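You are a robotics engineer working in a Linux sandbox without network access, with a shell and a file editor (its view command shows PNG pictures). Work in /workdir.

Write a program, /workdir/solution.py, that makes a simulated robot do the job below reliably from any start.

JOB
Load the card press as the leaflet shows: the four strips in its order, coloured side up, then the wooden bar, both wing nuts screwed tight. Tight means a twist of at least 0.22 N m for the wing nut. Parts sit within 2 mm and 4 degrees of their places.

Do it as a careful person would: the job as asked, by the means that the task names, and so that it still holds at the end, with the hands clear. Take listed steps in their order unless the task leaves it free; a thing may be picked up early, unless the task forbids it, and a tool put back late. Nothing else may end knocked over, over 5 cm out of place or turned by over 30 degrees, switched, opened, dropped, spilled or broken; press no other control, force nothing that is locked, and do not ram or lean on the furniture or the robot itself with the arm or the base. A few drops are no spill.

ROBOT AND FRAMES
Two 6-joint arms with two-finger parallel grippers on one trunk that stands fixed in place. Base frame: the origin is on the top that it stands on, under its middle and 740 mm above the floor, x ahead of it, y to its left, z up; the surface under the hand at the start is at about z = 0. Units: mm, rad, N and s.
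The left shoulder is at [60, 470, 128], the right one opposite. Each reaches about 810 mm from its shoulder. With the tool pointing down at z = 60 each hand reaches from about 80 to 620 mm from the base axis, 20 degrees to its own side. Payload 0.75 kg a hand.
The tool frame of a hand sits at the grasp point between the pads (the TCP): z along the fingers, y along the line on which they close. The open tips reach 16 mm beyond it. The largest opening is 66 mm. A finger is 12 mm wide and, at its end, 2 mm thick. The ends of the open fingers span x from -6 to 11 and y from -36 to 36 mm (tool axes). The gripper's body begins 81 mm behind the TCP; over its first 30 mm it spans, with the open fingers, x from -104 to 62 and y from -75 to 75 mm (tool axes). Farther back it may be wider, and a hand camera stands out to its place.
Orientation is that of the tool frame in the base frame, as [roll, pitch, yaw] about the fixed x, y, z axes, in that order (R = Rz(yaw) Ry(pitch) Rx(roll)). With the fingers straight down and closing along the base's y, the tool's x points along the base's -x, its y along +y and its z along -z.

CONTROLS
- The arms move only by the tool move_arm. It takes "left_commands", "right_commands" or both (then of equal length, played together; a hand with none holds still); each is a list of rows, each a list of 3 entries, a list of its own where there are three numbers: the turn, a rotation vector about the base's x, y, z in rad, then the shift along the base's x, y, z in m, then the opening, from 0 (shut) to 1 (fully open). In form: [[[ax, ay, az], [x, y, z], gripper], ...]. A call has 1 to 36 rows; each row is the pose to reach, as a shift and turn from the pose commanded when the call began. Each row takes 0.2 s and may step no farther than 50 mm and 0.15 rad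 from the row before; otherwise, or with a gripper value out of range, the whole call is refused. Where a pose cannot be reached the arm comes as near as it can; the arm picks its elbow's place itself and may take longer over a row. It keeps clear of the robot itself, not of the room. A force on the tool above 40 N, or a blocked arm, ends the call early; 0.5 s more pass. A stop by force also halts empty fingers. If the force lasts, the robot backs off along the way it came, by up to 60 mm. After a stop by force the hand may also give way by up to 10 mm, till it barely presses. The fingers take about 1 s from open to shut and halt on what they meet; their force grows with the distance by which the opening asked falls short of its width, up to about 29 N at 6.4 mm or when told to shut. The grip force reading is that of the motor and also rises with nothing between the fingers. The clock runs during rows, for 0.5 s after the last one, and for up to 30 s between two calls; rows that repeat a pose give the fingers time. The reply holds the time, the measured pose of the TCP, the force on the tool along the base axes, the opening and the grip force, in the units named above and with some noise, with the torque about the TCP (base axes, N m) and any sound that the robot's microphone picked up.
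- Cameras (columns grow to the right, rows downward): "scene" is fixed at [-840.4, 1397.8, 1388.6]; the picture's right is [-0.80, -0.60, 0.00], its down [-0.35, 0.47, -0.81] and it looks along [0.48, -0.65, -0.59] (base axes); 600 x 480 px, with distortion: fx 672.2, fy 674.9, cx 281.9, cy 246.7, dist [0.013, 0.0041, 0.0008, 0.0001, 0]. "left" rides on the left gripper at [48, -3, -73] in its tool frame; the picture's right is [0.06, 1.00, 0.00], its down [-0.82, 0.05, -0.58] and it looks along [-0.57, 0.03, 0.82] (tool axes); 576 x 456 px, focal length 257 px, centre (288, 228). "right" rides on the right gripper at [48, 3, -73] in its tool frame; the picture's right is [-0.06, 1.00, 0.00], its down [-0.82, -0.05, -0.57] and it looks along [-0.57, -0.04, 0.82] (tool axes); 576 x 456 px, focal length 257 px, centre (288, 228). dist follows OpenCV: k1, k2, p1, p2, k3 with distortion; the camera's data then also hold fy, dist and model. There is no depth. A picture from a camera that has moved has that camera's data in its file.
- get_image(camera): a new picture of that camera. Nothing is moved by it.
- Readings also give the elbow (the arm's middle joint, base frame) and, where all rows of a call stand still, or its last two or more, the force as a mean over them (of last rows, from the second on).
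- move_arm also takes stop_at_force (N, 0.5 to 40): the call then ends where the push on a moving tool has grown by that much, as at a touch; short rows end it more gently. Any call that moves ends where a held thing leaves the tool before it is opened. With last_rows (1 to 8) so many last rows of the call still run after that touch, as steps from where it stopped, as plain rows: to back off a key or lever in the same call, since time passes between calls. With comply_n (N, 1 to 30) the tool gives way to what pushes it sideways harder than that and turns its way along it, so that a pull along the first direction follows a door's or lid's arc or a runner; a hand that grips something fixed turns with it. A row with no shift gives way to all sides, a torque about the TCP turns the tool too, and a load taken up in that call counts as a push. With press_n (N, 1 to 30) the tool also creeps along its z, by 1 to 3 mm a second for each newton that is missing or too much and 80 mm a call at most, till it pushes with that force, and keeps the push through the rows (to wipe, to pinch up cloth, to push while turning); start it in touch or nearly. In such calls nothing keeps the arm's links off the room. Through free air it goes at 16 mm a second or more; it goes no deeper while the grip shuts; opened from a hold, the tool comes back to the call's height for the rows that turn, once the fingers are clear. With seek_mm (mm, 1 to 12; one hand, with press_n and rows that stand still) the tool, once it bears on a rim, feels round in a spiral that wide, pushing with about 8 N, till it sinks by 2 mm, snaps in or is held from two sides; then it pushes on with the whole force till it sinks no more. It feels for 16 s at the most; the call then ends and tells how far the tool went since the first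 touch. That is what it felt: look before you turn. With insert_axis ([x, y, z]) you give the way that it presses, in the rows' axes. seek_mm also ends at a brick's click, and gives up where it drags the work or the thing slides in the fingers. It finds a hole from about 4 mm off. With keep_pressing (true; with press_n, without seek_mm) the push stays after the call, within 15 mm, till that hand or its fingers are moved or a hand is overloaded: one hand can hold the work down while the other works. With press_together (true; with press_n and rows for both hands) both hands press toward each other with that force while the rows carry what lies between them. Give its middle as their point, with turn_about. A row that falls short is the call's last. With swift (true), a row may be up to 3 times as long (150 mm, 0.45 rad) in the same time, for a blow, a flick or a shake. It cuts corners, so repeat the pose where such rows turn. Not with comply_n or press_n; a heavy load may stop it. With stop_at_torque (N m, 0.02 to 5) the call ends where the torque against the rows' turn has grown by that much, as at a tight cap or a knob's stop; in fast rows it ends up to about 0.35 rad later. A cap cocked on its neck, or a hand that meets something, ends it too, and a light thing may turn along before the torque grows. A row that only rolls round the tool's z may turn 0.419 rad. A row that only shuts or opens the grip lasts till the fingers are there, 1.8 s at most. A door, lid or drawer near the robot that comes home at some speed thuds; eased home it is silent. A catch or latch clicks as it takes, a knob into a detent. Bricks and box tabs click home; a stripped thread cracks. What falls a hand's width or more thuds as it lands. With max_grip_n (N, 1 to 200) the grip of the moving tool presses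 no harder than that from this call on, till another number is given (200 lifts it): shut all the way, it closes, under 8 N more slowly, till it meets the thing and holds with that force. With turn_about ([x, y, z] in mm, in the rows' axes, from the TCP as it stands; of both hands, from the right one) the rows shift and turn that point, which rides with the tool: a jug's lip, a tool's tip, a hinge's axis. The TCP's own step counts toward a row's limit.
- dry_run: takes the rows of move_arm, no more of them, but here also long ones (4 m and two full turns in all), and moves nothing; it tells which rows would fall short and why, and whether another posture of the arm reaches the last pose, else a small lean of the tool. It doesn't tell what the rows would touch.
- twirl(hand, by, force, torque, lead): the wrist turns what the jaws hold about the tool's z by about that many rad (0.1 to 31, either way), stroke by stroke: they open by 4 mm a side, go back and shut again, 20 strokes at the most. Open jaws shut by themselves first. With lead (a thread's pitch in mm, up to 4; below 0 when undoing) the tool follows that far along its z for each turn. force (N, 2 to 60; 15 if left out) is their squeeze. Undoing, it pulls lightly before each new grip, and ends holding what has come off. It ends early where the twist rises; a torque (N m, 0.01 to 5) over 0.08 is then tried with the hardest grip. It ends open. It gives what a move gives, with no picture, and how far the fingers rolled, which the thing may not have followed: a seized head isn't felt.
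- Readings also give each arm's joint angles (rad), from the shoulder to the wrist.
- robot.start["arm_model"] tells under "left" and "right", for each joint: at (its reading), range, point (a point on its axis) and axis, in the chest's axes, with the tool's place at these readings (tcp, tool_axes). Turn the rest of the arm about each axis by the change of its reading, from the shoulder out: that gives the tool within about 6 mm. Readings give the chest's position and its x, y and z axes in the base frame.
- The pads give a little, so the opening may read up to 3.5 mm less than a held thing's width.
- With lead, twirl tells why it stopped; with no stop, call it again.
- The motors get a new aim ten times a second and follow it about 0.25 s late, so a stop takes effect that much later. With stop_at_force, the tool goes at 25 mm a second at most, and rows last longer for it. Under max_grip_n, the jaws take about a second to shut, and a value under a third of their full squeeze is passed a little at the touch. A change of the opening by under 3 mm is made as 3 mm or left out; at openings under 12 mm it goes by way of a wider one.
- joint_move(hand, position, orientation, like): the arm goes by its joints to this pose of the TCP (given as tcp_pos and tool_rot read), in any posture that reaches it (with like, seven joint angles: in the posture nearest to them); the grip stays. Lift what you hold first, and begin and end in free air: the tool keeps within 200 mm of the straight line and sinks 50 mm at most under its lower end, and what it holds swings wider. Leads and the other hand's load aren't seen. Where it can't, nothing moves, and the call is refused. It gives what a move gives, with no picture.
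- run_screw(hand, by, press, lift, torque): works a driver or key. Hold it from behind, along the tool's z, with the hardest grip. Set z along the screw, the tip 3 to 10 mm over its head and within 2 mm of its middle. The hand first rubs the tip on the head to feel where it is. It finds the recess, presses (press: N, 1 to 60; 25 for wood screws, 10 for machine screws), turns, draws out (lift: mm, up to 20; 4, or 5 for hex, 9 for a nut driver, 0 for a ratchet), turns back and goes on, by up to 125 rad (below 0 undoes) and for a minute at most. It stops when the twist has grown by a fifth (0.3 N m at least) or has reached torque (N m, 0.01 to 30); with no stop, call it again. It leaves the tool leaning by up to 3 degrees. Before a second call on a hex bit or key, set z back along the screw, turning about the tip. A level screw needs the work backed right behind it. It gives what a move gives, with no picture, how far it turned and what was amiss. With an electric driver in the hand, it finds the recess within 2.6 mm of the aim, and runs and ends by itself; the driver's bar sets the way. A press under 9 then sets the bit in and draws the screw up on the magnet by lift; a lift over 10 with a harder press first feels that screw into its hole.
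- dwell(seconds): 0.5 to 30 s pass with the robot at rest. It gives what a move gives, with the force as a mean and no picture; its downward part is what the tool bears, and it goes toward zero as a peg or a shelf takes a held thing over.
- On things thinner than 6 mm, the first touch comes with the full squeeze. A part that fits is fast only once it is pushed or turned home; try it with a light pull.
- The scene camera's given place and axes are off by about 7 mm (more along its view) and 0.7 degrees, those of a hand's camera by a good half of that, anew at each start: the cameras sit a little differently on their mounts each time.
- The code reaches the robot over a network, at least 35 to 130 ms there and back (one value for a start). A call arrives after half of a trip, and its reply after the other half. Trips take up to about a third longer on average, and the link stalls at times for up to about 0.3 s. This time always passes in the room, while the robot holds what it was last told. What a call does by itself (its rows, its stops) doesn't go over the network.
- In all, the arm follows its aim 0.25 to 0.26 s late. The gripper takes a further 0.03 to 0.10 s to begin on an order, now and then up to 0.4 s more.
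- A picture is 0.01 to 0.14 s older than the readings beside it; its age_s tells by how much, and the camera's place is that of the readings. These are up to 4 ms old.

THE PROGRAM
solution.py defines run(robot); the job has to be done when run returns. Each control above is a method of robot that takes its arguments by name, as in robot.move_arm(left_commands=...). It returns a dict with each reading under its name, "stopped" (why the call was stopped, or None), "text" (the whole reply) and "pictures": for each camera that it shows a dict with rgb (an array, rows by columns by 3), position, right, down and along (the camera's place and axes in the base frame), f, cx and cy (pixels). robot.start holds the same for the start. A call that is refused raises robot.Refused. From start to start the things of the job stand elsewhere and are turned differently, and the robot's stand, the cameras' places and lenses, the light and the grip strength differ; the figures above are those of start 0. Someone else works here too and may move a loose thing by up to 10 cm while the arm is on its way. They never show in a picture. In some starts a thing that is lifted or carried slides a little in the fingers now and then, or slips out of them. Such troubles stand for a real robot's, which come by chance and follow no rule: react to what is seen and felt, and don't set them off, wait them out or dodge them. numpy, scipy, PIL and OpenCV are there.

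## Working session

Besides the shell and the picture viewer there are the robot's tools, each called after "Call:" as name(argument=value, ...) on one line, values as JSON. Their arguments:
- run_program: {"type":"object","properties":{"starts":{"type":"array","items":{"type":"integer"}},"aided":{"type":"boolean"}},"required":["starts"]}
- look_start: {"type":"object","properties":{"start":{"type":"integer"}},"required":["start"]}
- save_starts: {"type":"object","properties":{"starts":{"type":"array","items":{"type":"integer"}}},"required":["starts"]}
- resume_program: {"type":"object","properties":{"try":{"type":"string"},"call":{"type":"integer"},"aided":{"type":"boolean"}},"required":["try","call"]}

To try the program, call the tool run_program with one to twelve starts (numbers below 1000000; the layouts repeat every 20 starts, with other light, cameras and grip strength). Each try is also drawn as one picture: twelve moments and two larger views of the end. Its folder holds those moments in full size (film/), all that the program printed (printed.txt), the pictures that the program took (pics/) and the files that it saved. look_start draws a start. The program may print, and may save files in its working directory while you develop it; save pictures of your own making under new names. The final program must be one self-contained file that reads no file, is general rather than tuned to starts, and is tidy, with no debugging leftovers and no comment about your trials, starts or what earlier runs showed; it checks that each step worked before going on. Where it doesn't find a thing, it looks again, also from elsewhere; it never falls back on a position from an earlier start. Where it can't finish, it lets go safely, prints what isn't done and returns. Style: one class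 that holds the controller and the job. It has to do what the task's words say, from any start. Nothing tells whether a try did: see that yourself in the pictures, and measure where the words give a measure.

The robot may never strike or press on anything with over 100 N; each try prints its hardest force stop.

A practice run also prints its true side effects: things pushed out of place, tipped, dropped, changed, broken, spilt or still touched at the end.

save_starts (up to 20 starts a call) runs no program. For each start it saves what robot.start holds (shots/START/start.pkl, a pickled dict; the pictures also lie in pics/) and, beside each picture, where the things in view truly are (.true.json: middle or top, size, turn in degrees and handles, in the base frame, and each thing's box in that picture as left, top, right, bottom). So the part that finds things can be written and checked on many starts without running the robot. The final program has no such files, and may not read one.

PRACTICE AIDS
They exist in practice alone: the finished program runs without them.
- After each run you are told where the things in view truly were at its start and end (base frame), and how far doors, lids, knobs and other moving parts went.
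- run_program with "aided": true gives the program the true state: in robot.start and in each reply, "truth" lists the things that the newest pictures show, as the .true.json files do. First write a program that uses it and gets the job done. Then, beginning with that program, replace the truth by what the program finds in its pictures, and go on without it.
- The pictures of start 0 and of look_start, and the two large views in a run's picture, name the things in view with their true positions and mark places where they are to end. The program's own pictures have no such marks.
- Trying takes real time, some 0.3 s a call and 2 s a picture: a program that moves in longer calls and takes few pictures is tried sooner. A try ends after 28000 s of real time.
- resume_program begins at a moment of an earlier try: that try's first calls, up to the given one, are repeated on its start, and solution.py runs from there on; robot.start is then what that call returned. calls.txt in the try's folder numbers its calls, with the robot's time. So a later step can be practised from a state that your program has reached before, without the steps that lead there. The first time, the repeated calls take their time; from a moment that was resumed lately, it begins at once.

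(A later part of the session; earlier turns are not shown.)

```bash
cd /workdir; ls; wc -l src/*.py; cat src/a_math.py
```

```text
__pycache__
build.sh
d1.py
d2.py
d3.py
d4.py
dev.py
e1.py
e2.py
e3.py
e4.py
e5.py
e6.py
ed.py
fake.py
fit0.pkl
full.py
g0.py
g1.py
g2.py
g3.py
g4.py
g5.py
g6.py
g7.py
h0.py
h1.py
h10.py
h11.py
h2.py
h3.py
h4.py
h5.py
h6.py
h7.py
h8.py
h9.py
job.py
k0.py
k1.py
k10.py
k11.py
k12.py
k13.py
k2.py
k3.py
k4.py
k5.py
k6.py
k7.py
k8.py
k9.py
lg.sh
mkviews.py
mont.py
mont2.py
mont3.py
old
p1.py
p2.py
pics
plot.py
runs
shots
solution.py
src
start0
t0.py
t1.py
t2.py
t3.py
t4.py
tab.py
v
viz.py
vv.py
  233 src/a_math.py
  134 src/b_grid.py
   24 src/c_press.py
   77 src/d_edges.py
  166 src/e_slab.py
  171 src/f_nut.py
   42 src/g_page.py
   27 src/l_const.py
  401 src/m_ctrl.py
  235 src/n_slab.py
  306 src/o_nut.py
 1816 total
"""Loads the card press: four strips in the leaflet's order, the bar, two wing nuts.

All work is done in the press's frame (origin under its middle, y along it, z up from the
table). Each arm calibrates itself on the printed grid of the board. Units: mm, rad, N, s.
"""
from contextlib import suppress
from itertools import product
from operator import itemgetter
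from types import SimpleNamespace

import cv2
import numpy as np
from scipy import ndimage
from scipy.spatial.transform import Rotation

X, Y, Z = np.eye(3)
JOINTS = [0, 1, 3, 4, 5, 6]

BOARD_TOP = 8.0
BOARD_X, BOARD_Y = (-170.0, 130.0), (-350.0, 350.0)
GRID = 20.0
BLOCK_TOP, BAR_TOP = 36.0, 66.0
STUD_Y, STUD_TOP = 80.0, 77.0
STRIP = np.array([50.0, 190.0, 3.0])
BAR = np.array([42.0, 200.0, 18.0])
HOLE_RADIUS = 4.5
BLOCK = np.array([46.0, 216.0, 20.0])
BOSS_RADIUS, BOSS_HEIGHT = 8.0, 9.0
WING = [(7.8, 1.8), (16, 5.2), (20.3, 13.5), (20, 15), (18.3, 19), (16, 19.8), (12.2, 18.3), (7, 9)]
NUT_MIDDLE = np.array([0, 0, 10.0])
# Ways in which a nut comes to rest: the bore's tilt and the roll about it, in degrees.
NUT_ATTITUDES = [(0, 0), (90, 0), (90, 20), (90, -20), (106, 25), (106, -25), (122, 0), (136, 0)]
PAGE_WIDTH, PAGE_SLOPE, PAGE_FOOT = 420.0, np.radians(60), 5.0
# The leaflet and the room behind it, as middle and half size in the page's frame.
PAGE_BOX = np.array([(0, 0, -300), (PAGE_WIDTH / 2 + 5, 400, 305)])
# Where the leaflet's steps 2 to 5 draw the strip that comes next, from the middle of its foot.
STEPS = np.array([(-50, 228, 0), (51, 228, 0), (152, 228, 0), (-151, 141, 0)], float)
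# The printed colours as shares of the paper's.
INKS = {"black": (0.2, 0.2, 0.22), "blue": (0.23, 0.34, 0.64), "red": (0.7, 0.23, 0.23),
        "white": (0.92, 0.9, 0.86)}
FINGER_TIP = 16.0
FINGER = np.array([[6, 0, 16], [-6, 0, 16], [6, 2, 16], [-22, 6, -58], [22, 34, -50], [-22, 60, -58]], float)
FULL_OPENING = 66.0
# Points on the outside of the gripper: on its rail, camera, motor and wrist, then on its fingers.
HAND = np.array([(x, side * y, z) for x, y, z in (
    (12, 75, -81), (-12, 75, -81), (12, 45, -81), (-12, 45, -81), (0, 75, -105), (62, 22, -75), (62, 22, -105),
    (-55, 30, -90), (-104, 30, -100), (-104, 0, -100), (-100, 30, -150), (-50, 35, -150), (40, 30, -150),
    (0, 40, -200), (0, 25, -45), (0, 12, -10)) for side in (-1, 1)], float)
# Boxes round what is fixed, as x, y, half width, half length and top: the board, the full stack,
# the block, the deck, its brackets, the studs, the strips' rests and the room that the nuts take.
FIXTURES = np.array(
    [(-20, 0, 150, 350, BOARD_TOP), (0, 0, 25, 100, BAR_TOP), (0, 0, 23, 108, BLOCK_TOP), (0, 0, 40, 115, 16)]
    + [(side * x, end * y, *size) for side in (-1, 1) for end in (-1, 1)
       for x, y, *size in ((45, 103, 4, 14, 18), (37, 120, 12, 4, 18))]
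    + [(0, y, 5, 5, STUD_TOP) for y in (-STUD_Y, STUD_Y)]
    + [(x, y, 18, 5, 18) for x in (-15, 75) for y in (-295, -185, 185, 295)]
    + [(0, y, 21, 21, 87) for y in (-STUD_Y, STUD_Y)], float)
# Posts round the trunk and the arms' feet, as x, y, radius and height in the base frame.
POSTS = np.array([(0, 0, 50, 60), (0, 0, 35, 120), (-25, 0, 35, 400), (60, 470, 68, 300), (60, -470, 68, 300),
                  (60, 470, 112, 12), (60, -470, 112, 12)], float)


# ---------------------------------------------------------------- frames

def turn(vector):
    return cv2.Rodrigues(np.asarray(vector, float))[0]


def frame(rotation=np.eye(3), place=(0, 0, 0)):
    pose = np.eye(4)
    pose[:3, :3], pose[:3, 3] = rotation, place
    return pose


def squared(matrix):
    """The rotation nearest to a rounded matrix."""
    left, _, right = np.linalg.svd(matrix)
    return left @ right


def inverse(pose):
    return frame(pose[:3, :3].T, -pose[:3, :3].T @ pose[:3, 3])


def carry(pose, points):
    return np.asarray(points, float) @ pose[:3, :3].T + pose[:3, 3]


def offset(start, end):
    """Turn and shift from one pose to another, along the outer axes."""
    spin = Rotation.from_matrix(end[:3, :3] @ start[:3, :3].T).as_rotvec()
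    return np.r_[spin, end[:3, 3] - start[:3, 3]]


def nudged(pose, step):
    return frame(turn(step[:3]) @ pose[:3, :3], pose[:3, 3] + step[3:])


def shifted(pose, shift):
    return frame(pose[:3, :3], pose[:3, 3] + shift)


def withdrawn(pose, by):
    return shifted(pose, -by * pose[:3, 2])


def downward(place, yaw, lean=0.0):
    """Fingers down, the camera on the side opposite to yaw; lean tips the hand off that side."""
    return frame(turn(yaw * Z) @ np.diag([-1.0, 1, -1]) @ turn(lean * Y), place)


def spread(angle, length):
    return np.diag([np.radians(angle) ** 2] * 3 + [length ** 2] * 3)


def unit(vectors):
    return vectors / np.maximum(np.linalg.norm(vectors, axis=-1, keepdims=True), 1e-12)


def wrapped(angle):
    return (angle + np.pi) % (2 * np.pi) - np.pi


def ground_under(points, stack_top=BAR_TOP, margin=0.0):
    """The height of the table, or of what is fixed on it, under each point."""
    boxes = FIXTURES[:-2].copy()
    boxes[1, 4] = stack_top
    under = (np.abs(points[..., None, :2] - boxes[:, :2]) < boxes[:, 2:4] + margin).all(-1)
    return (under * boxes[:, 4]).max(-1)


def finger_points(opening):
    """Points on the lower ends of the fingers, in the tool's frame."""
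    return np.array([(x * (6 + 0.25 * up), side * (opening / 2 + out * (2 + 0.45 * up)), FINGER_TIP - up)
                     for up in (0, 8, 20, 40) for x in (-1, 0, 1) for side in (-1, 1) for out in (0, 0.5, 1)])


# ---------------------------------------------------------------- arm kinematics

def chain(arm, joints):
    """The tool's pose as the robot reads it, with each joint's axis and a point on it."""
    link, axes, points = np.eye(4), [], []
    for axis, point, angle in zip(arm.axes, arm.points, joints - arm.zero):
        axes.append(link[:3, :3] @ axis)
        points.append(carry(link, point))
        rotation = turn(axis * angle)
        link = link @ frame(rotation, point - rotation @ point)
    return link @ arm.tool, np.array(axes), np.array(points)


def jacobian(place, axes, points):
    return np.r_[axes.T, np.cross(axes, place - points).T]


def solve_joints(arm, pose, joints):
    """Joint angles near the given ones for a read pose, and the distance that is left."""
    scale = np.array([200.0] * 3 + [1.0] * 3)
    for _ in range(40):
        tool, axes, points = chain(arm, joints)
        miss = offset(tool, pose) * scale
        if np.abs(miss).max() < 0.01:
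            break
        slope = jacobian(tool[:3, 3], axes, points) * scale[:, None]
        step = np.linalg.solve(slope.T @ slope + 25 * np.eye(6), slope.T @ miss)
        joints = joints + step / max(1.0, np.abs(step).max() / 0.5)
    return joints, np.linalg.norm(miss)


def read_joints(arm, reply):
    """Joint angles from the rounded readings, refined by the tool's pose."""
    joints = np.array(reply[arm.name + "_joint angles"])[JOINTS]
    pose = frame(Rotation.from_euler("xyz", reply[arm.name + "_tool_rot"]).as_matrix(),
                 reply[arm.name + "_tcp_pos"])
    tool, axes, points = chain(arm, joints)
    scale = np.array([1500.0] * 3 + [10.0] * 3)
    slope = jacobian(tool[:3, 3], axes, points) * scale[:, None]
    return joints + np.linalg.solve(slope.T @ slope + 1500.0 ** 2 * np.eye(6),
                                    slope.T @ (offset(tool, pose) * scale))


def footing(arm):
    """From the arm's read frame to the press's. arm.errors holds, three numbers each, the
    foot's turn and shift, then six joint offsets, then the camera's turn and shift."""
    rotation = turn(arm.errors[:3])
    return frame(rotation, arm.points[0] - rotation @ arm.points[0] + arm.errors[3:6])


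def true_tool(arm, joints):
    return footing(arm) @ chain(arm, joints + arm.errors[6:12])[0]


def true_mount(arm):
    return nudged(arm.mount, arm.errors[12:])


def true_camera(arm, joints):
    """The camera's pose in the press's frame, and how it depends on the arm's errors."""
    foot = footing(arm)
    tool, axes, points = chain(arm, joints + arm.errors[6:12])
    tool = foot @ tool
    camera = tool @ true_mount(arm)
    place = camera[:3, 3]
    slope = np.zeros((6, 18))
    slope[:, :3] = jacobian(place, np.eye(3), carry(foot, arm.points[0]))
    slope[3:, 3:6] = np.eye(3)
    slope[:, 6:12] = jacobian(place, axes @ foot[:3, :3].T, carry(foot, points))
    slope[:3, 12:15] = slope[3:, 15:] = tool[:3, :3]
    return camera, slope


def calibrate(arm):
    """Fits the arm's errors to all the camera poses that were measured on the grid."""
    prior = np.diag(1 / np.r_[0.004, 0.004, 0.03, 100, 100, 2, [0.03] * 6, [0.008] * 3, [3] * 3] ** 2)
    for _ in range(3):
        normal, pull = prior.copy(), prior @ (arm.guess - arm.errors)
        for joints, seen, weight in arm.fixes:
            camera, slope = true_camera(arm, joints)
            miss = offset(camera, seen)
            weight = weight / (1 + miss @ weight @ miss / 30)
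            normal += slope.T @ weight @ slope
            pull += slope.T @ weight @ miss
        arm.errors = arm.errors + np.linalg.solve(normal, pull)
    arm.doubt = np.linalg.inv(normal)


def weight_sag(arm, joints):
    """How far the joints come to rest off their aims, on average."""
    tool, axes, points = chain(arm, joints)
    levers = np.array([(points[2] - points[1]) / 300, (points[4] - points[2]) / 300, tool[:3, 2]])
    upper, fore, hand = (axes @ np.cross(Z, levers).T).T
    return np.array([0, 20 * upper[1] + 3 * fore[1] + 10 * hand[1], -13 * fore[2], 15 * hand[3],
                     9 * hand[4] + 27, 0]) / 1000
```

```bash
cd /workdir; cat src/l_const.py src/m_ctrl.py
```

```text
DITHER = np.array([9, 20, -16, 5, 6, 10]) / 1000
TRAVEL = 130.0
BOSS_GRIP = 0.5
TIPPING = np.radians(54)
LAYING_SLOPE = np.radians(55)
# Lanes of the board beside the press, as x and a cost: the bar and the nuts tend to lie in the near one.
LANES = [(90, 0), (-90, 4)]
NUT_SCORE = 0.36
LEAD_IN = 4.0
FIRST_TURN = 4.8
# The opening at which the fingers straddle a nut's boss, how far they roll from there till
# they meet its wings, and the wrist's roll at the end of a stroke.
FORK, FORK_PLAY, STROKE_END = 24.0, 0.95, 2.05
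TWIST = 0.42
ATTEMPTS = 8
SEARCH_RADII = (1.4, 1.8, 2.5, 1.8, 3.0)
# Places to look from, for the left arm and mirrored for the right: x, y, z, yaw, lean.
PRESS_VIEWS = [(-30, 100, 210, -0.2, 0.1), (0, 110, 160, -1.0, 0.0), (-90, 60, 240, 0.0, 0.0),
               (40, 170, 200, -1.0, -0.2), (-60, 180, 250, -0.3, 0.2), (-90, 0, 200, -0.6, -0.2)]
SURVEY = [(-40, 110, 160, -0.4, 0.1), (-20, 100, 150, -1.1, 0.0), (0, 110, 140, -1.7, -0.2),
          (-30, 260, 140, -2.1, 0.4), (-70, 200, 140, 1.4, 0.2)]
OVERVIEWS = [(-130, 60, 220, 0.0, 0.3), (-70, 250, 230, 0.0, 0.4), (30, 230, 190, -1.57, 0.25)]
NUT_VIEWS = [(10, 70, 190, -3.0, 0.1), (10, 250, 190, -3.0, 0.1), (-90, 190, 170, -3.0, 0.25),
             (-100, 230, 170, 1.57, 0.2)]
LEAFLET_VIEWS = [(-50, 40, 190, 0.0, -0.6), (-10, 110, 170, -0.2, -0.7), (-30, 120, 170, 0.3, -0.6)]


class CardPressJob:
    """The controller of both arms, and the job."""

    def __init__(self, robot):
        self.robot = robot
        self.left, self.right = self.arms = [self.make_arm("left", 1), self.make_arm("right", -1)]
        self.press = np.eye(4)
        self.page = None
        self.stack_top = BLOCK_TOP
        self.sightings = []

    def make_arm(self, name, side):
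        start = self.robot.start
        model, picture = start["arm_model"][name], start["pictures"][name]
        chest = frame(squared(np.array(start["chest axes"]).T), np.round(start["chest position"]))
        arm = SimpleNamespace(
            name=name, side=side, zero=np.array(model["at"])[JOINTS],
            limits=np.array(model["range"])[JOINTS],
            axes=unit(np.array(model["axis"])[JOINTS]) @ chest[:3, :3].T,
            points=carry(chest, np.array(model["point"])[JOINTS]),
            tool=chest @ frame(squared(np.array(model["tool_axes"]).T), model["tcp"]),
            errors=np.zeros(18), guess=np.zeros(18), fixes=[], doubt=None,
            opening=start[name + "_opening"], grip=1.0, trim=np.zeros(6), parked=False, overviews=[],
            source=None, threaded=False)
        arm.joints = read_joints(arm, start)
        arm.mount = inverse(chain(arm, arm.joints)[0]) @ self.read_camera(picture)
        arm.aim = arm.joints - weight_sag(arm, arm.joints)
        return arm

    # ------------------------------------------------------------ moving

    def act(self, control, **arguments):
        reply = getattr(self.robot, control)(**arguments)
        for arm in self.arms:
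            arm.joints, arm.opening = read_joints(arm, reply), reply[arm.name + "_opening"]
            arm.force = np.array(reply[arm.name + "_wrist_force"])
            arm.torque = np.array(reply[arm.name + "_ft_torque"])
        return reply

    def pose(self, arm):
        return true_tool(arm, arm.joints)

    def sag(self, arm, joints):
        return weight_sag(arm, joints) + arm.trim

    def posture(self, arm, pose, near=None):
        """The joint readings at which the tool truly has this pose, or None if out of reach."""
        read = inverse(footing(arm)) @ pose
        if near is None:
            reach = read[:3, 3] - 200 * read[:3, 2] - arm.points[0]
            bearing, yaw = np.arctan2(reach[1], reach[0]), np.arctan2(-read[0, 1], read[1, 1])
            near = np.array([-arm.side * bearing, 0.2, 1.5, 0, 1.4, arm.side * wrapped(yaw - bearing)])
        joints, miss = solve_joints(arm, read, near + arm.errors[6:12])
        joints = joints - arm.errors[6:12]
        free = (joints > arm.limits[:, 0] + 0.06) & (joints < arm.limits[:, 1] - 0.06)
        return joints if miss < 0.5 and free.all() and joints[2] > 0.5 and joints[4] > 0.25 else None

    @staticmethod
    def rows(arm, aims):
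        start, spin, rows = chain(arm, arm.aim)[0], np.zeros(3), []
        for aim in aims:
            step = offset(start, chain(arm, aim)[0])
            spin = min(step[:3], step[:3] - 2 * np.pi * unit(step[:3]), key=lambda way: np.linalg.norm(way - spin))
            rows.append([spin.tolist(), (step[3:] / 1000).tolist(), arm.grip])
        return {arm.name + "_commands": rows}

    def play(self, arm, aims, **options):
        """Sends a list of joint aims as rows. Returns whether all of them were played."""
        arm.parked = False
        for first in range(0, len(aims), 36):
            batch = aims[first:first + 36]
            reply = self.act("move_arm", **self.rows(arm, batch), **options)
            arm.aim, stop = batch[-1], reply["stopped"]
            if stop:
                arm.aim = arm.joints
                if "left the tool" in stop:
                    arm.source = None
                if "torque grew" not in stop:
                    raise RuntimeError(f"the {arm.name} hand was {stop}")
                return False
            if "out of reach" in reply["text"]:
                arm.aim = arm.joints - self.sag(arm, arm.joints)
                return False
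        return True

    def between(self, arm, start, end, stride):
        """Joint aims from one to another, no farther apart than a row may step."""
        count = 1
        while True:
            aims = [start + (end - start) * k / count for k in range(count + 1)]
            tools = [chain(arm, aim)[0] for aim in aims]
            steps = np.array([offset(a, b) for a, b in zip(tools, tools[1:])])
            excess = max(np.linalg.norm(steps[:, :3], axis=1).max() / 0.14,
                         np.linalg.norm(steps[:, 3:], axis=1).max() / stride)
            if excess <= 1:
                return aims[1:]
            count = int(np.ceil(count * excess))

    def reach(self, arm, pose, near=None):
        joints = self.posture(arm, pose, near)
        if joints is None:
            raise RuntimeError(f"the {arm.name} hand cannot reach {pose[:3, 3].round()}")
        return joints - self.sag(arm, joints)

    def way(self, arm, start, pose):
        """Joint aims from one to a pose: by the joints, but never under the straight line."""
        aims = [start] + self.between(arm, start, self.reach(arm, pose), 40.0)
        tools = [true_tool(arm, aim + self.sag(arm, aim)) for aim in aims]
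        for k, height in enumerate(np.linspace(tools[0][2, 3], tools[-1][2, 3], len(aims))):
            dip = height - tools[k][2, 3]
            lifted = self.posture(arm, shifted(tools[k], dip * Z), aims[k]) if dip > 1 else None
            if lifted is not None:
                aims[k] = lifted - self.sag(arm, lifted)
        return aims[1:]

    def over(self, arm, pose):
        """The pose lifted above all things, or as far as the arm reaches."""
        for lift in np.arange(TRAVEL - pose[2, 3], 0, -10):
            if self.posture(arm, shifted(pose, lift * Z)) is not None:
                return shifted(pose, lift * Z)
        return pose

    def go(self, arm, *poses):
        """Goes through free air to one pose after another, and eases in to each."""
        aims = [arm.aim]
        for pose in poses:
            for aim in self.way(arm, aims[-1], pose):
                aims += self.between(arm, aims[-1], aim, 48.0)
            aims[-1:] = [0.25 * aims[-2] + 0.75 * aims[-1], aims[-1], aims[-1]]
        self.play(arm, aims[1:])

    def come_down(self, arm, pose):
        """Goes over all things to a low pose."""
        self.rise(arm, TRAVEL)
        self.go(arm, self.over(arm, pose), pose)

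    def line(self, arm, pose, stride):
        """Joint aims that take the tool straight to a pose."""
        start = true_tool(arm, arm.aim + self.sag(arm, arm.aim))
        way = offset(start, pose)
        count = int(max(np.linalg.norm(way[3:]) / stride, np.linalg.norm(way[:3]) / 0.12)) + 1
        return [self.reach(arm, nudged(start, way * k / count), arm.aim) for k in range(1, count + 1)]

    def glide(self, arm, pose, stride=15.0):
        aims = self.line(arm, pose, stride)
        self.play(arm, aims + aims[-1:])

    def shaken(self, aims, strength=1.0, fade=8):
        """The aims with a dither that breaks the joints' friction and dies away at the end."""
        aims = list(aims) + [aims[-1]] * fade
        sizes = np.minimum(1, np.arange(len(aims))[::-1] / max(fade, 1)) * strength
        return [aim + DITHER * size * (-1) ** k for k, (aim, size) in enumerate(zip(aims, sizes))]

    def settle(self, arm, pose, within=1.0, tries=4):
        """Brings the tool close to a nearby pose in free air."""
        for done in range(tries):
            self.play(arm, self.shaken(self.line(arm, pose, 10.0), 1.6, 12))
            miss = np.linalg.norm(offset(self.pose(arm), pose)[3:])
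            if miss > 5 and np.linalg.norm(arm.force) > 11:
                raise RuntimeError(f"something is in the {arm.name} hand's way")
            lag = arm.joints - arm.aim - self.sag(arm, arm.joints)
            arm.trim = np.clip(arm.trim + lag * 0.9 / (1 + done / 2), -0.04, 0.04)
            if miss < within:
                break

    def touch_down(self, arm, pose):
        """Lowers the tool from just over a pose till it bears on something, and takes the push off."""
        for depth in (4, 8):
            self.play(arm, self.shaken(self.line(arm, shifted(pose, -depth * Z), 1.0)))
            height = self.pose(arm)[2, 3] - pose[2, 3]
            if height > 2 - depth:
                break
        self.play(arm, self.shaken(self.line(arm, shifted(pose, (height - 0.7) * Z), 1.0)))

    def feel_down(self, arm, touching, radius, depth):
        """Lowers the tool past the pose at which what it holds touches the studs' tips, circling
        with a light push so that the holes find them."""
        self.settle(arm, shifted(touching, 4 * Z), 0.9, 3)
        rows = np.arange(32)
        heights = np.interp(rows, [0, 6, 26, 31], [3, -2, -5, -depth])
        asides = np.interp(rows, [6, 10, 26, 30], [0, radius, radius, 0]) * np.exp(0.65j * rows)
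        # A push makes the soft arm slide away from its foot.
        asides -= np.interp(rows, [0, 6, 26, 31], [0.3, 0.8, 1.5, 0]) * np.exp(1j * self.bearing(arm, touching[:3, 3]))
        self.play(arm, self.shaken([self.reach(arm, shifted(touching, [aside.real, aside.imag, height]), arm.aim)
                                    for aside, height in zip(asides, heights)], 1.2, 4))

    def set_grip(self, arm, opening, force=None):
        options = {} if force is None else {"max_grip_n": force}
        arm.grip = float(np.clip(opening / FULL_OPENING, 0, 1))
        self.play(arm, [arm.aim] * 3, **options)

    # ------------------------------------------------------------ planning

    def bearing(self, arm, spot):
        way = spot - carry(footing(arm), arm.points[0])
        return np.arctan2(way[1], way[0])

    def nearest_arms(self, spot):
        return sorted(self.arms, key=lambda arm: np.linalg.norm(spot - carry(footing(arm), arm.points[0])))

    def headroom(self, points):
        """How far points stay from the press, the strips' rests, the leaflet and the robot's feet."""
        from_boxes = np.abs(points[:, None] - FIXTURES[1:, :3] * [1, 1, 0]) - FIXTURES[1:, 2:]
        from_page = np.abs(carry(inverse(self.page), points)[:, None] - PAGE_BOX[0]) - PAGE_BOX[1]
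        base = carry(inverse(footing(self.left)), points)[:, None]
        from_posts = np.stack([np.linalg.norm(base[..., :2] - POSTS[:, :2], axis=2) - POSTS[:, 2],
                               base[..., 2] - POSTS[:, 3]], 2)
        return min(np.linalg.norm(np.maximum(gaps, 0), axis=2).min() for gaps in (from_boxes, from_page, from_posts))

    def too_low(self, pose, opening):
        """How far the fingers would stand in the table, or in what is fixed on it."""
        points = carry(pose, finger_points(opening))
        return (ground_under(points, self.stack_top, 1.0) - points[:, 2]).max()

    def awkwardness(self, arm, poses, hand=HAND):
        """A cost of going to all these poses; infinite where one is out of reach or has no room."""
        rooms = [self.headroom(carry(pose, hand)) for pose in poses]
        if min(rooms) < 4:
            return np.inf
        cost = 0.0
        for pose, room in zip(poses, rooms):
            joints = self.posture(arm, pose)
            if joints is None:
                return np.inf
            cost += (8 * max(0, 0.95 - joints[2]) + 4 * max(0, 0.7 - joints[4]) + 0.1 * joints[5] ** 2
                     + max(0, 28 - room) ** 2 / 60)
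        return cost

    def allowed(self, arm, poses, dither=0.0):
        """Whether, with the other arm parked, the robot would let this one come down to these poses
        in turn and shake at the last."""
        self.park(self.other(arm))
        aims = [arm.aim]
        for pose in [self.over(arm, poses[0])] + poses:
            way = self.way(arm, aims[-1], pose)
            aims += way[::-(len(way) // 7 + 1)][::-1]
        aims += [aims[-1] + side * dither * DITHER for side in (-1, 1)]
        return "every row is in reach" in self.robot.dry_run(**self.rows(arm, aims[1:]))["text"]

    # ------------------------------------------------------------ looking

    @staticmethod
    def read_camera(picture):
        axes = np.array([picture["right"], picture["down"], picture["along"]]).T
        return frame(squared(axes), picture["position"])

    def snap(self, arm):
        """A picture from the hand, posed as the arm's calibration has it."""
        picture = self.robot.get_image(camera=arm.name)["pictures"][arm.name]
        joints = solve_joints(arm, self.read_camera(picture) @ inverse(arm.mount), arm.joints)[0]
        return SimpleNamespace(
            rgb=np.ascontiguousarray(picture["rgb"], np.uint8), focal=picture["f"], joints=joints,
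            centre=np.array([picture["cx"], picture["cy"]]) - 0.5, pose=true_camera(arm, joints)[0],
            opening=arm.opening)

    def look(self, arm):
        """A picture from the hand; the grid in it improves the arm's calibration."""
        view = self.snap(arm)
        pixels, directions = grid_marks(view)
        slope = true_camera(arm, view.joints)[1]
        doubt = slope @ arm.doubt @ slope.T + spread(0.1, 0.3)
        if len(pixels) > 200:
            start = view.pose
            if np.trace(doubt[:3, :3]) > np.radians(0.7) ** 2:
                start, doubt = rough_on_grid(view, pixels, directions), spread(0.7, 1.5)
            self.take_fix(arm, view, pixels, directions, start, doubt)
        view.tones = np.log(cv2.GaussianBlur(view.rgb.astype(np.float32), (0, 0), 0.6) + 40)
        return self.pose_view(arm, view)

    @staticmethod
    def pose_view(arm, view):
        view.pose, view.tool = true_camera(arm, view.joints)[0], true_tool(arm, view.joints)
        view.fingers = finger_mask(view)
        return view

    def take_fix(self, arm, view, pixels, directions, start, doubt):
        pose = fit_on_grid(view, pixels, directions, start, doubt)[0]
        pose, told, agrees = fit_on_grid(view, pixels, directions, pose, spread(0.5, 1.5))
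        if agrees:
            weight = np.linalg.inv(np.linalg.inv(told + 1e-6 * np.eye(6)) + spread(0.03, 0.12))
            arm.fixes.append((view.joints, pose, weight))
            calibrate(arm)
        return agrees

    def find_press(self, arm):
        """Ties the arm's frame to the press, looking from one place after another."""
        other = self.other(arm)
        middle = -other.guess[3:6] if other.fixes else np.array([320.0, 0, 0])
        for _ in self.visit(arm, PRESS_VIEWS, middle):
            view = self.pose_view(arm, self.snap(arm))
            pixels, directions = grid_marks(view)
            if len(pixels) < 200:
                continue
            view.pose = rough_on_grid(view, pixels, directions)
            cell = press_cell(view)
            if cell is None:
                continue
            arm.errors[3:6] = arm.guess[3:6] = -cell
            if self.take_fix(arm, view, pixels, directions, shifted(view.pose, -cell), spread(0.7, 1.5)):
                return
            arm.errors[:] = arm.guess[:] = 0
        raise RuntimeError("the press was not found")

    def park(self, arm):
        if not arm.parked:
            self.rise(arm, TRAVEL)
            self.go(arm, footing(arm) @ downward(arm.points[0] * [1, 1, 0] + [220, 0, 230], 0))
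            arm.parked = True

    def rise(self, arm, height):
        """Takes the tool straight up to a height, or as far as the arm reaches."""
        pose = self.pose(arm)
        for lift in np.arange(height - pose[2, 3], 5, -10):
            if self.posture(arm, shifted(pose, lift * Z), arm.joints) is not None:
                self.glide(arm, shifted(pose, lift * Z), 25.0)
                return

    def other(self, arm):
        return self.left if arm is self.right else self.right

    def take_turn(self, arm):
        """Clears the other arm out of the way and lifts this one over all things, its hand open."""
        self.park(self.other(arm))
        self.rise(arm, TRAVEL)
        if arm.grip < 1:
            self.set_grip(arm, FULL_OPENING, 200)

    def visit(self, arm, spots, origin=0.0):
        """Goes to each of these places that the arm reaches."""
        self.take_turn(arm)
        for x, y, z, yaw, lean in spots:
            for closer in (0, 30, 60):
                place = origin + np.array([x, arm.side * (y + closer), z - closer / 2])
                pose = downward(place, arm.side * yaw, lean)
                if self.posture(arm, pose) is not None:
                    self.go(arm, pose)
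                    yield pose
                    break

    def overview(self, arm, spots):
        return (self.look(arm) for _ in self.visit(arm, spots))

    def survey(self, arm):
        """Looks at the arm's half of the table from varied postures, which calibrates it."""
        self.find_press(arm)
        views = list(self.overview(arm, SURVEY + OVERVIEWS))
        if len(arm.fixes) < 5:
            raise RuntimeError(f"the {arm.name} arm could not be calibrated")
        for view in views:
            self.pose_view(arm, view)
        arm.overviews = views[-len(OVERVIEWS):]
        return views[:3]

    def measure_press(self, views):
        flat = np.diag([1e-8, 1e-8, 1e-4, 1, 1, 0.01])
        block = frame(place=(BLOCK_TOP - BLOCK[2] / 2) * Z)
        pose, in_sight, gaps = fit_outline(views, slab_outline(BLOCK, False), block, flat, (4, 3, 2, 2))
        if (gaps < 1).sum() < 0.6 * in_sight.sum():
            raise RuntimeError("the press could not be measured")
        self.press = frame(turn(offset(block, pose)[2] * Z), pose[:3, 3] * [1, 1, 0])

    def read_leaflet(self):
        views = []
        for arm in (self.right, self.left) * 2:
            views = views[-len(LEAFLET_VIEWS):] + list(self.overview(arm, LEAFLET_VIEWS))
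            self.page = find_page(views)
            order = None if self.page is None else read_order(views, self.page)
            if order is not None:
                return order
        raise RuntimeError("the leaflet could not be read")

    def let_go(self, arm):
        """Sets down what the hand holds where it was taken from, and lifts the hand."""
        if arm.source is not None and arm.opening > 4:
            self.come_down(arm, shifted(arm.source, 60 * Z))
            self.settle(arm, shifted(arm.source, 15 * Z), 2.0, 2)
            self.play(arm, self.shaken(self.line(arm, shifted(arm.source, 1.5 * Z), 2.0)))
        self.release(arm, 16)
        self.rise(arm, TRAVEL)

    def release(self, arm, by):
        arm.source = None
        self.set_grip(arm, arm.opening + by, 200)

    def free_hands(self):
        for arm in self.arms:
            if not arm.parked:
                self.let_go(arm)

    def insist(self, step, *arguments):
        """Does a step; where it fails, frees the hands and does it anew."""
        for attempt in range(1, ATTEMPTS + 1):
            try:
                if attempt > 1:
                    self.free_hands()
                return step(*arguments)
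            except RuntimeError as trouble:
                if attempt == ATTEMPTS:
                    raise
                print(f"Trying again: {trouble}")
```

```bash
cd /workdir; cat src/o_nut.py
```

```text
    # ------------------------------------------------------------ finding and fetching wing nuts

    def easiest(self, arm, poses, extra=0.0, opening=0.0):
        """Of these poses, the least awkward one that the arm can come down to, or None."""
        costs = np.array([self.awkwardness(arm, [withdrawn(pose, 45), pose]) for pose in poses]) + extra
        costs[[max(self.too_low(pose, share * opening) for share in (0.5, 1)) > 4 for pose in poses]] = np.inf
        for index in np.argsort(costs)[:np.isfinite(costs).sum()]:
            if self.allowed(arm, [withdrawn(poses[index], 45), poses[index]]):
                return poses[index]
        return None

    def sweep(self, spots, least_room):
        """The places where loose nuts seem to lie, the likeliest first, with their scores."""
        found, taken = [], [self.stud(arm, BAR_TOP) for arm in self.arms if arm.threaded]
        for arm in sorted(self.arms, key=lambda arm: arm.parked):
            for view in self.overview(arm, spots):
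                for busy, spot in nut_spots(view):
                    room = self.headroom(spot[None])
                    if (room >= least_room and carry(inverse(footing(arm)), spot)[0] > 20
                            and all(np.linalg.norm(spot - stud) > 25 for stud in taken)):
                        score, pose = nut_guesses([view], spot, 9, 1)[0]
                        found.append((score + 4 * busy - 0.2 * (room < 25), carry(pose, NUT_MIDDLE)))
        places = []
        for score, spot in sorted(found, key=lambda sighting: -sighting[0]):
            if all(np.linalg.norm(spot - other) > 22 for _, other in places):
                seen = sum(np.linalg.norm(spot - other) < 12 for _, other in found)
                places.append((score + 0.05 * min(seen - 1, 4), spot))
        return sorted(places, key=lambda place: -place[0])

    def close_views(self, spot):
        """Near pictures of a spot from two sides, or from one where no arm gets to both."""
        changes = np.array(list(product((0, -0.8, 0.8, -1.6, 1.6, 3), (0, -0.3, 0.3, -0.6), (0, 35))))
        plans = []
        for arm in self.nearest_arms(spot):
            self.take_turn(arm)
            poses = [self.easiest(arm, [downward([*spot[:2], ground_under(spot) + 54 + higher],
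                                                 self.bearing(arm, spot) + aside + swing, lean + back)
                                        for swing, back, higher in changes], np.abs(changes) @ [0.8, 2, 0.1])
                     for lean, aside in ((0.4, -0.5), (-0.1, 0.5))]
            plans.append((arm, [pose for pose in poses if pose is not None]))
            if len(plans[-1][1]) == 2:
                break
        arm, poses = max(plans, key=lambda plan: len(plan[1]))
        views = []
        for pose in poses:
            if not views:
                self.take_turn(arm)
                self.come_down(arm, withdrawn(pose, 45))
            self.go(arm, pose)
            views.append(self.look(arm))
        return views

    def find_nut(self):
        """The pose of a loose nut: looks where one was last seen, then searches ever closer."""
        empty = []
        for spots, least_score, least_room in ((None, 0, 0), (NUT_VIEWS, 0.65, 6), (OVERVIEWS + SURVEY, 0.5, 0)):
            if spots is not None:
                self.sightings = [spot for score, spot in self.sweep(spots, least_room) if score > least_score
                                  and all(np.linalg.norm(spot - other) > 6 for other in empty)]
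            for spot in self.sightings[:1 if spots is None else 6]:
                del self.sightings[0]
                views = self.close_views(spot)
                score, nut = fit_nut(views, spot) if views else (0, None)
                if score > NUT_SCORE:
                    return nut
                empty.append(spot)
        raise RuntimeError("no loose wing nut was found")

    def plan_setting_down(self, arm, taker, placing):
        """The spot on the board and the heading at which placing(spot, heading) is easiest for
        one arm, and the other things leave the taker room to pick the nut up."""
        plans, least = [], np.inf
        for spot in np.mgrid[-140:-80:25, -280:281:35, 0:1].reshape(3, -1).T + BOARD_TOP * Z:
            own = self.awkwardness(taker, [downward(spot + 50 * Z, self.bearing(taker, spot))])
            own += max(0, 60 - self.headroom(spot[None])) / 30 + abs(spot[1]) / 200
            for heading in np.radians(np.arange(0, 360, 15)) if own < least + 2 else []:
                pose = placing(spot, heading)
                hand = carry(pose, np.r_[HAND[-4:], [[0, 0, FINGER_TIP]]])
                if all(np.linalg.norm(hand - other, axis=1).min() > 65 for other in self.sightings[1:3]):
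                    cost = own + self.awkwardness(arm, [pose, shifted(pose, 50 * Z)])
                    if cost < least + 2:
                        plans.append((cost, spot, heading))
                        least = min(least, cost)
        for _, spot, heading in sorted(plans, key=itemgetter(0)):
            pose = placing(spot, heading)
            if self.allowed(arm, [shifted(pose, 40 * Z), withdrawn(pose, 25), pose], 2.0):
                return spot, heading
        raise RuntimeError("there is no room to set a wing nut down")

    def pinch(self, arm, nut, pose, opening, force):
        """Comes down to a pose on a nut with the fingers that far apart, and shuts them."""
        self.take_turn(arm)
        self.come_down(arm, withdrawn(pose, 45))
        view = self.look(arm)
        score, seen = refine_nut([view], [edge_maps(view, 0)], nut)
        if score < 0.75 * NUT_SCORE or np.linalg.norm(offset(nut, seen)[3:]) > 3.5:
            raise RuntimeError("the wing nut is not where it was seen")
        self.set_grip(arm, opening)
        self.settle(arm, withdrawn(pose, 16), 1.0, 3)
        self.settle(arm, pose, 0.8, 4)
        self.set_grip(arm, 0, force)
        arm.source = self.pose(arm)

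    def set_down(self, arm, pose):
        width = arm.opening
        self.come_down(arm, shifted(pose, 40 * Z))
        self.settle(arm, shifted(pose, 8 * Z), 1.5, 3)
        if abs(arm.opening - width) > 4:
            raise RuntimeError("the wing nut slipped out of the fingers")
        self.touch_down(arm, pose)

    def stand_nut(self, nut, taker):
        """Takes a lying nut by the faces of its boss and tips it onto its base within the
        taker's reach. Returns where, or None if no hand gets at those faces."""
        for arm in self.nearest_arms(nut[:3, 3]):
            grip = self.easiest(arm, boss_grips(nut), opening=24)
            if grip is not None:
                break
        else:
            return None
        side = np.sign(grip[:3, 1] @ nut[:3, 2])
        spot, heading = self.plan_setting_down(arm, taker, lambda *where: tipping_pose(*where, side))
        self.pinch(arm, nut, grip, 24, 15)
        if abs(arm.opening - BOSS_HEIGHT) > 2.5:
            arm.source = None
            raise RuntimeError("the wing nut was missed")
        pose, ahead = tipping_pose(spot, heading, side), turn(heading * Z) @ X
        self.set_down(arm, pose)
        self.release(arm, 11)
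        self.glide(arm, shifted(pose, Z - 22 * ahead), 2.0)
        return spot - 2 * ahead

    def shift_nut(self, nut, taker):
        """Takes a nut as it can be taken and lays it where there is room. Returns where."""
        middle = carry(nut, NUT_MIDDLE)
        grounds = ground_under(carry(nut, np.concatenate(nut_solids())))
        tips = np.r_[middle[:2], grounds.max(where=grounds < middle[2], initial=0) + 2]
        span = np.arctan2(nut[1, 0], nut[0, 0])
        changes = np.array([(swing, lean) for swing in np.arange(12) * np.pi / 6 for lean in (0, -0.35, 0.35)])
        poses = [withdrawn(downward(tips, span + swing, lean), FINGER_TIP) for swing, lean in changes]
        for arm in self.nearest_arms(middle):
            grip = self.easiest(arm, poses, 3 * np.abs(np.sin(changes)).sum(1), 52)
            if grip is not None:
                break
        else:
            raise RuntimeError("a wing nut is out of reach")

        def placing(spot, heading):
            return frame(turn(heading * Z), spot + 3 * Z) @ shifted(grip, -tips + 2 * Z)

        spot, heading = self.plan_setting_down(arm, taker, placing)
        self.pinch(arm, nut, grip, 52, 20)
        if arm.opening < 1.5:
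            raise RuntimeError("the wing nut was missed")
        self.set_down(arm, placing(spot, heading))
        self.release(arm, 25)
        return spot

    def fetch_nut(self, arm):
        """Gets a nut upright into the arm's hand. Returns its pose in the tool's frame."""
        for _ in range(5):
            nut = self.find_nut()
            upright = nut[2, 2] > 0.97
            self.sightings.insert(0, carry(nut, NUT_MIDDLE))
            grip = self.easiest(arm, upright_grips(nut), opening=34) if upright else None
            if grip is not None:
                self.pinch(arm, nut, grip, 34, 200)
                self.check_boss(arm)
                return frame(np.diag([1.0, -1, -1]), carry(inverse(arm.source), nut[:3, 3]) * [1, 0, 1])
            spot = None if upright else self.stand_nut(nut, arm)
            self.sightings[0] = self.shift_nut(nut, arm) if spot is None else spot
        raise RuntimeError("the wing nut would not stand")

    # ------------------------------------------------------------ screwing

    @staticmethod
    def check_boss(arm):
        if not 12 < arm.opening < 17.5:
            raise RuntimeError("the wing nut is not in the fingers")

    def stud(self, arm, height):
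        return carry(self.press, [0, arm.side * STUD_Y, height])

    @staticmethod
    def wound(arm):
        """How far the wrist has rolled clockwise from the middle of its range."""
        return -arm.side * arm.joints[5]

    def over_stud(self, arm, height, wound):
        """The tool's pose on the axis of the arm's stud, at a roll of the wrist."""
        place = self.stud(arm, height)
        joints = self.posture(arm, downward(place, self.bearing(arm, place)))
        if joints is None:
            raise RuntimeError(f"the {arm.name} stud is out of reach")
        return downward(place, self.bearing(arm, place) - wound - arm.side * joints[5])

    def roll(self, arm, by, step, **options):
        """Rolls the wrist clockwise."""
        angles = np.linspace(0, by, int(abs(by) / step) + 2)[1:]
        return self.play(arm, [arm.aim - arm.side * angle * np.eye(6)[5] for angle in angles], **options)

    def start_nut(self, arm, held):
        """Feels the held nut onto the arm's stud and turns it till a light pull shows it fast."""
        def holding(base):
            pose = self.over_stud(arm, base, -FIRST_TURN / 2)
            return shifted(pose, -pose[:3, :3] @ held[:3, 3])

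        for radius in SEARCH_RADII:
            self.rise(arm, TRAVEL)
            self.check_boss(arm)
            self.go(arm, holding(STUD_TOP + 25))
            self.glide(arm, holding(STUD_TOP + 12), 5.0)
            self.check_boss(arm)
            self.feel_down(arm, holding(STUD_TOP), radius, LEAD_IN + 3)
            self.roll(arm, FIRST_TURN, 0.2, stop_at_torque=0.2)
            turned = self.pose(arm)
            self.play(arm, self.shaken(self.line(arm, shifted(turned, 8 * Z), 2.0), fade=6))
            self.check_boss(arm)
            if self.pose(arm)[2, 3] < turned[2, 3] + 4:
                arm.threaded = True
                del self.sightings[0]
                self.glide(arm, turned)
                self.release(arm, FULL_OPENING)
                return
        raise RuntimeError("the wing nut would not go onto its stud")

    def nut_on_stud(self, arm):
        """Looks at the arm's stud from two sides. Returns the pose of the nut on it, or None."""
        self.take_turn(arm)
        views = []
        for wound in (0.8, -0.8):
            self.go(arm, self.over_stud(arm, TRAVEL - 10, wound))
            views.append(self.look(arm))
        score, nut = fit_threaded_nut(views, self.stud(arm, self.stack_top))
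        return nut if arm.threaded or score > NUT_SCORE else None

    def tighten(self, arm, friction):
        """Turns on in small steps. Returns whether the twist came up and stayed."""
        twists = [0.0]
        while min(twists[-2:]) < TWIST and len(twists) < 20 and self.wound(arm) < 2.85:
            self.roll(arm, 0.04, 0.1)
            twists.append(arm.torque[2] - friction)
        return min(twists[-2:]) >= TWIST

    def screw_down(self, arm, nut):
        """Pushes the wings round with the fingers' edges, by half turns, till the nut is tight."""
        height = self.stack_top + 7 + FINGER_TIP
        across = np.arctan2(*self.over_stud(arm, height, 0)[1::-1, 0]) - np.arctan2(*nut[1::-1, 0])
        idle = [0.1]
        for _ in range(18):
            across = (across + 2.6) % np.pi - 2.6
            pose = self.over_stud(arm, height, across)
            self.roll(arm, across - self.wound(arm), 0.4)
            if np.linalg.norm(offset(self.pose(arm), pose)[3:]) > 3:
                self.settle(arm, pose, 1.5, 3)
            self.set_grip(arm, FORK)
            if self.roll(arm, STROKE_END - across, 0.13, stop_at_torque=0.18):
                idle.append(arm.torque[2])
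                tight = False
            else:
                tight = self.tighten(arm, np.clip(np.median(idle), 0.05, 0.25))
            across = self.wound(arm) - FORK_PLAY
            self.set_grip(arm, FULL_OPENING)
            if tight:
                return
        raise RuntimeError("the wing nut does not come tight")

    def fasten(self, arm):
        """Puts a nut on the arm's stud, unless one is there, and screws it tight."""
        nut = self.nut_on_stud(arm)
        if nut is None:
            self.start_nut(arm, self.fetch_nut(arm))
            nut = self.nut_on_stud(arm)
        self.screw_down(arm, nut)
        nut = self.nut_on_stud(arm)
        if nut is None or nut[2, 3] > self.stack_top + 3:
            raise RuntimeError("the wing nut does not sit on the bar")

    # ------------------------------------------------------------ the job

    def run(self):
        todo = ["reading the leaflet", "the strips", "the bar", "the right wing nut", "the left wing nut"]
        try:
            self.measure_press([view for arm in self.arms for view in self.survey(arm)])
            order = self.read_leaflet()
            todo[:2] = [f"the {colour} strip" for colour in order]
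            for colour, size, squeeze in [(colour, STRIP, 9) for colour in order] + [("wood", BAR, 25)]:
                self.insist(self.load_slab, SimpleNamespace(name=todo[0], colour=colour, size=size,
                                                            squeeze=squeeze, sought=False))
                del todo[0]
            for arm in (self.right, self.left):
                self.insist(self.fasten, arm)
                del todo[0]
            print(f"Done: {', '.join(order)}, the bar and both wing nuts.")
        except (RuntimeError, self.robot.Refused) as trouble:
            print(f"Gave up, as {trouble}. Not done: {', '.join(todo)}.")
        for step in (self.let_go, self.park):
            for arm in self.arms:
                with suppress(RuntimeError, self.robot.Refused):
                    if not arm.parked:
                        step(arm)


def run(robot):
    CardPressJob(robot).run()
```

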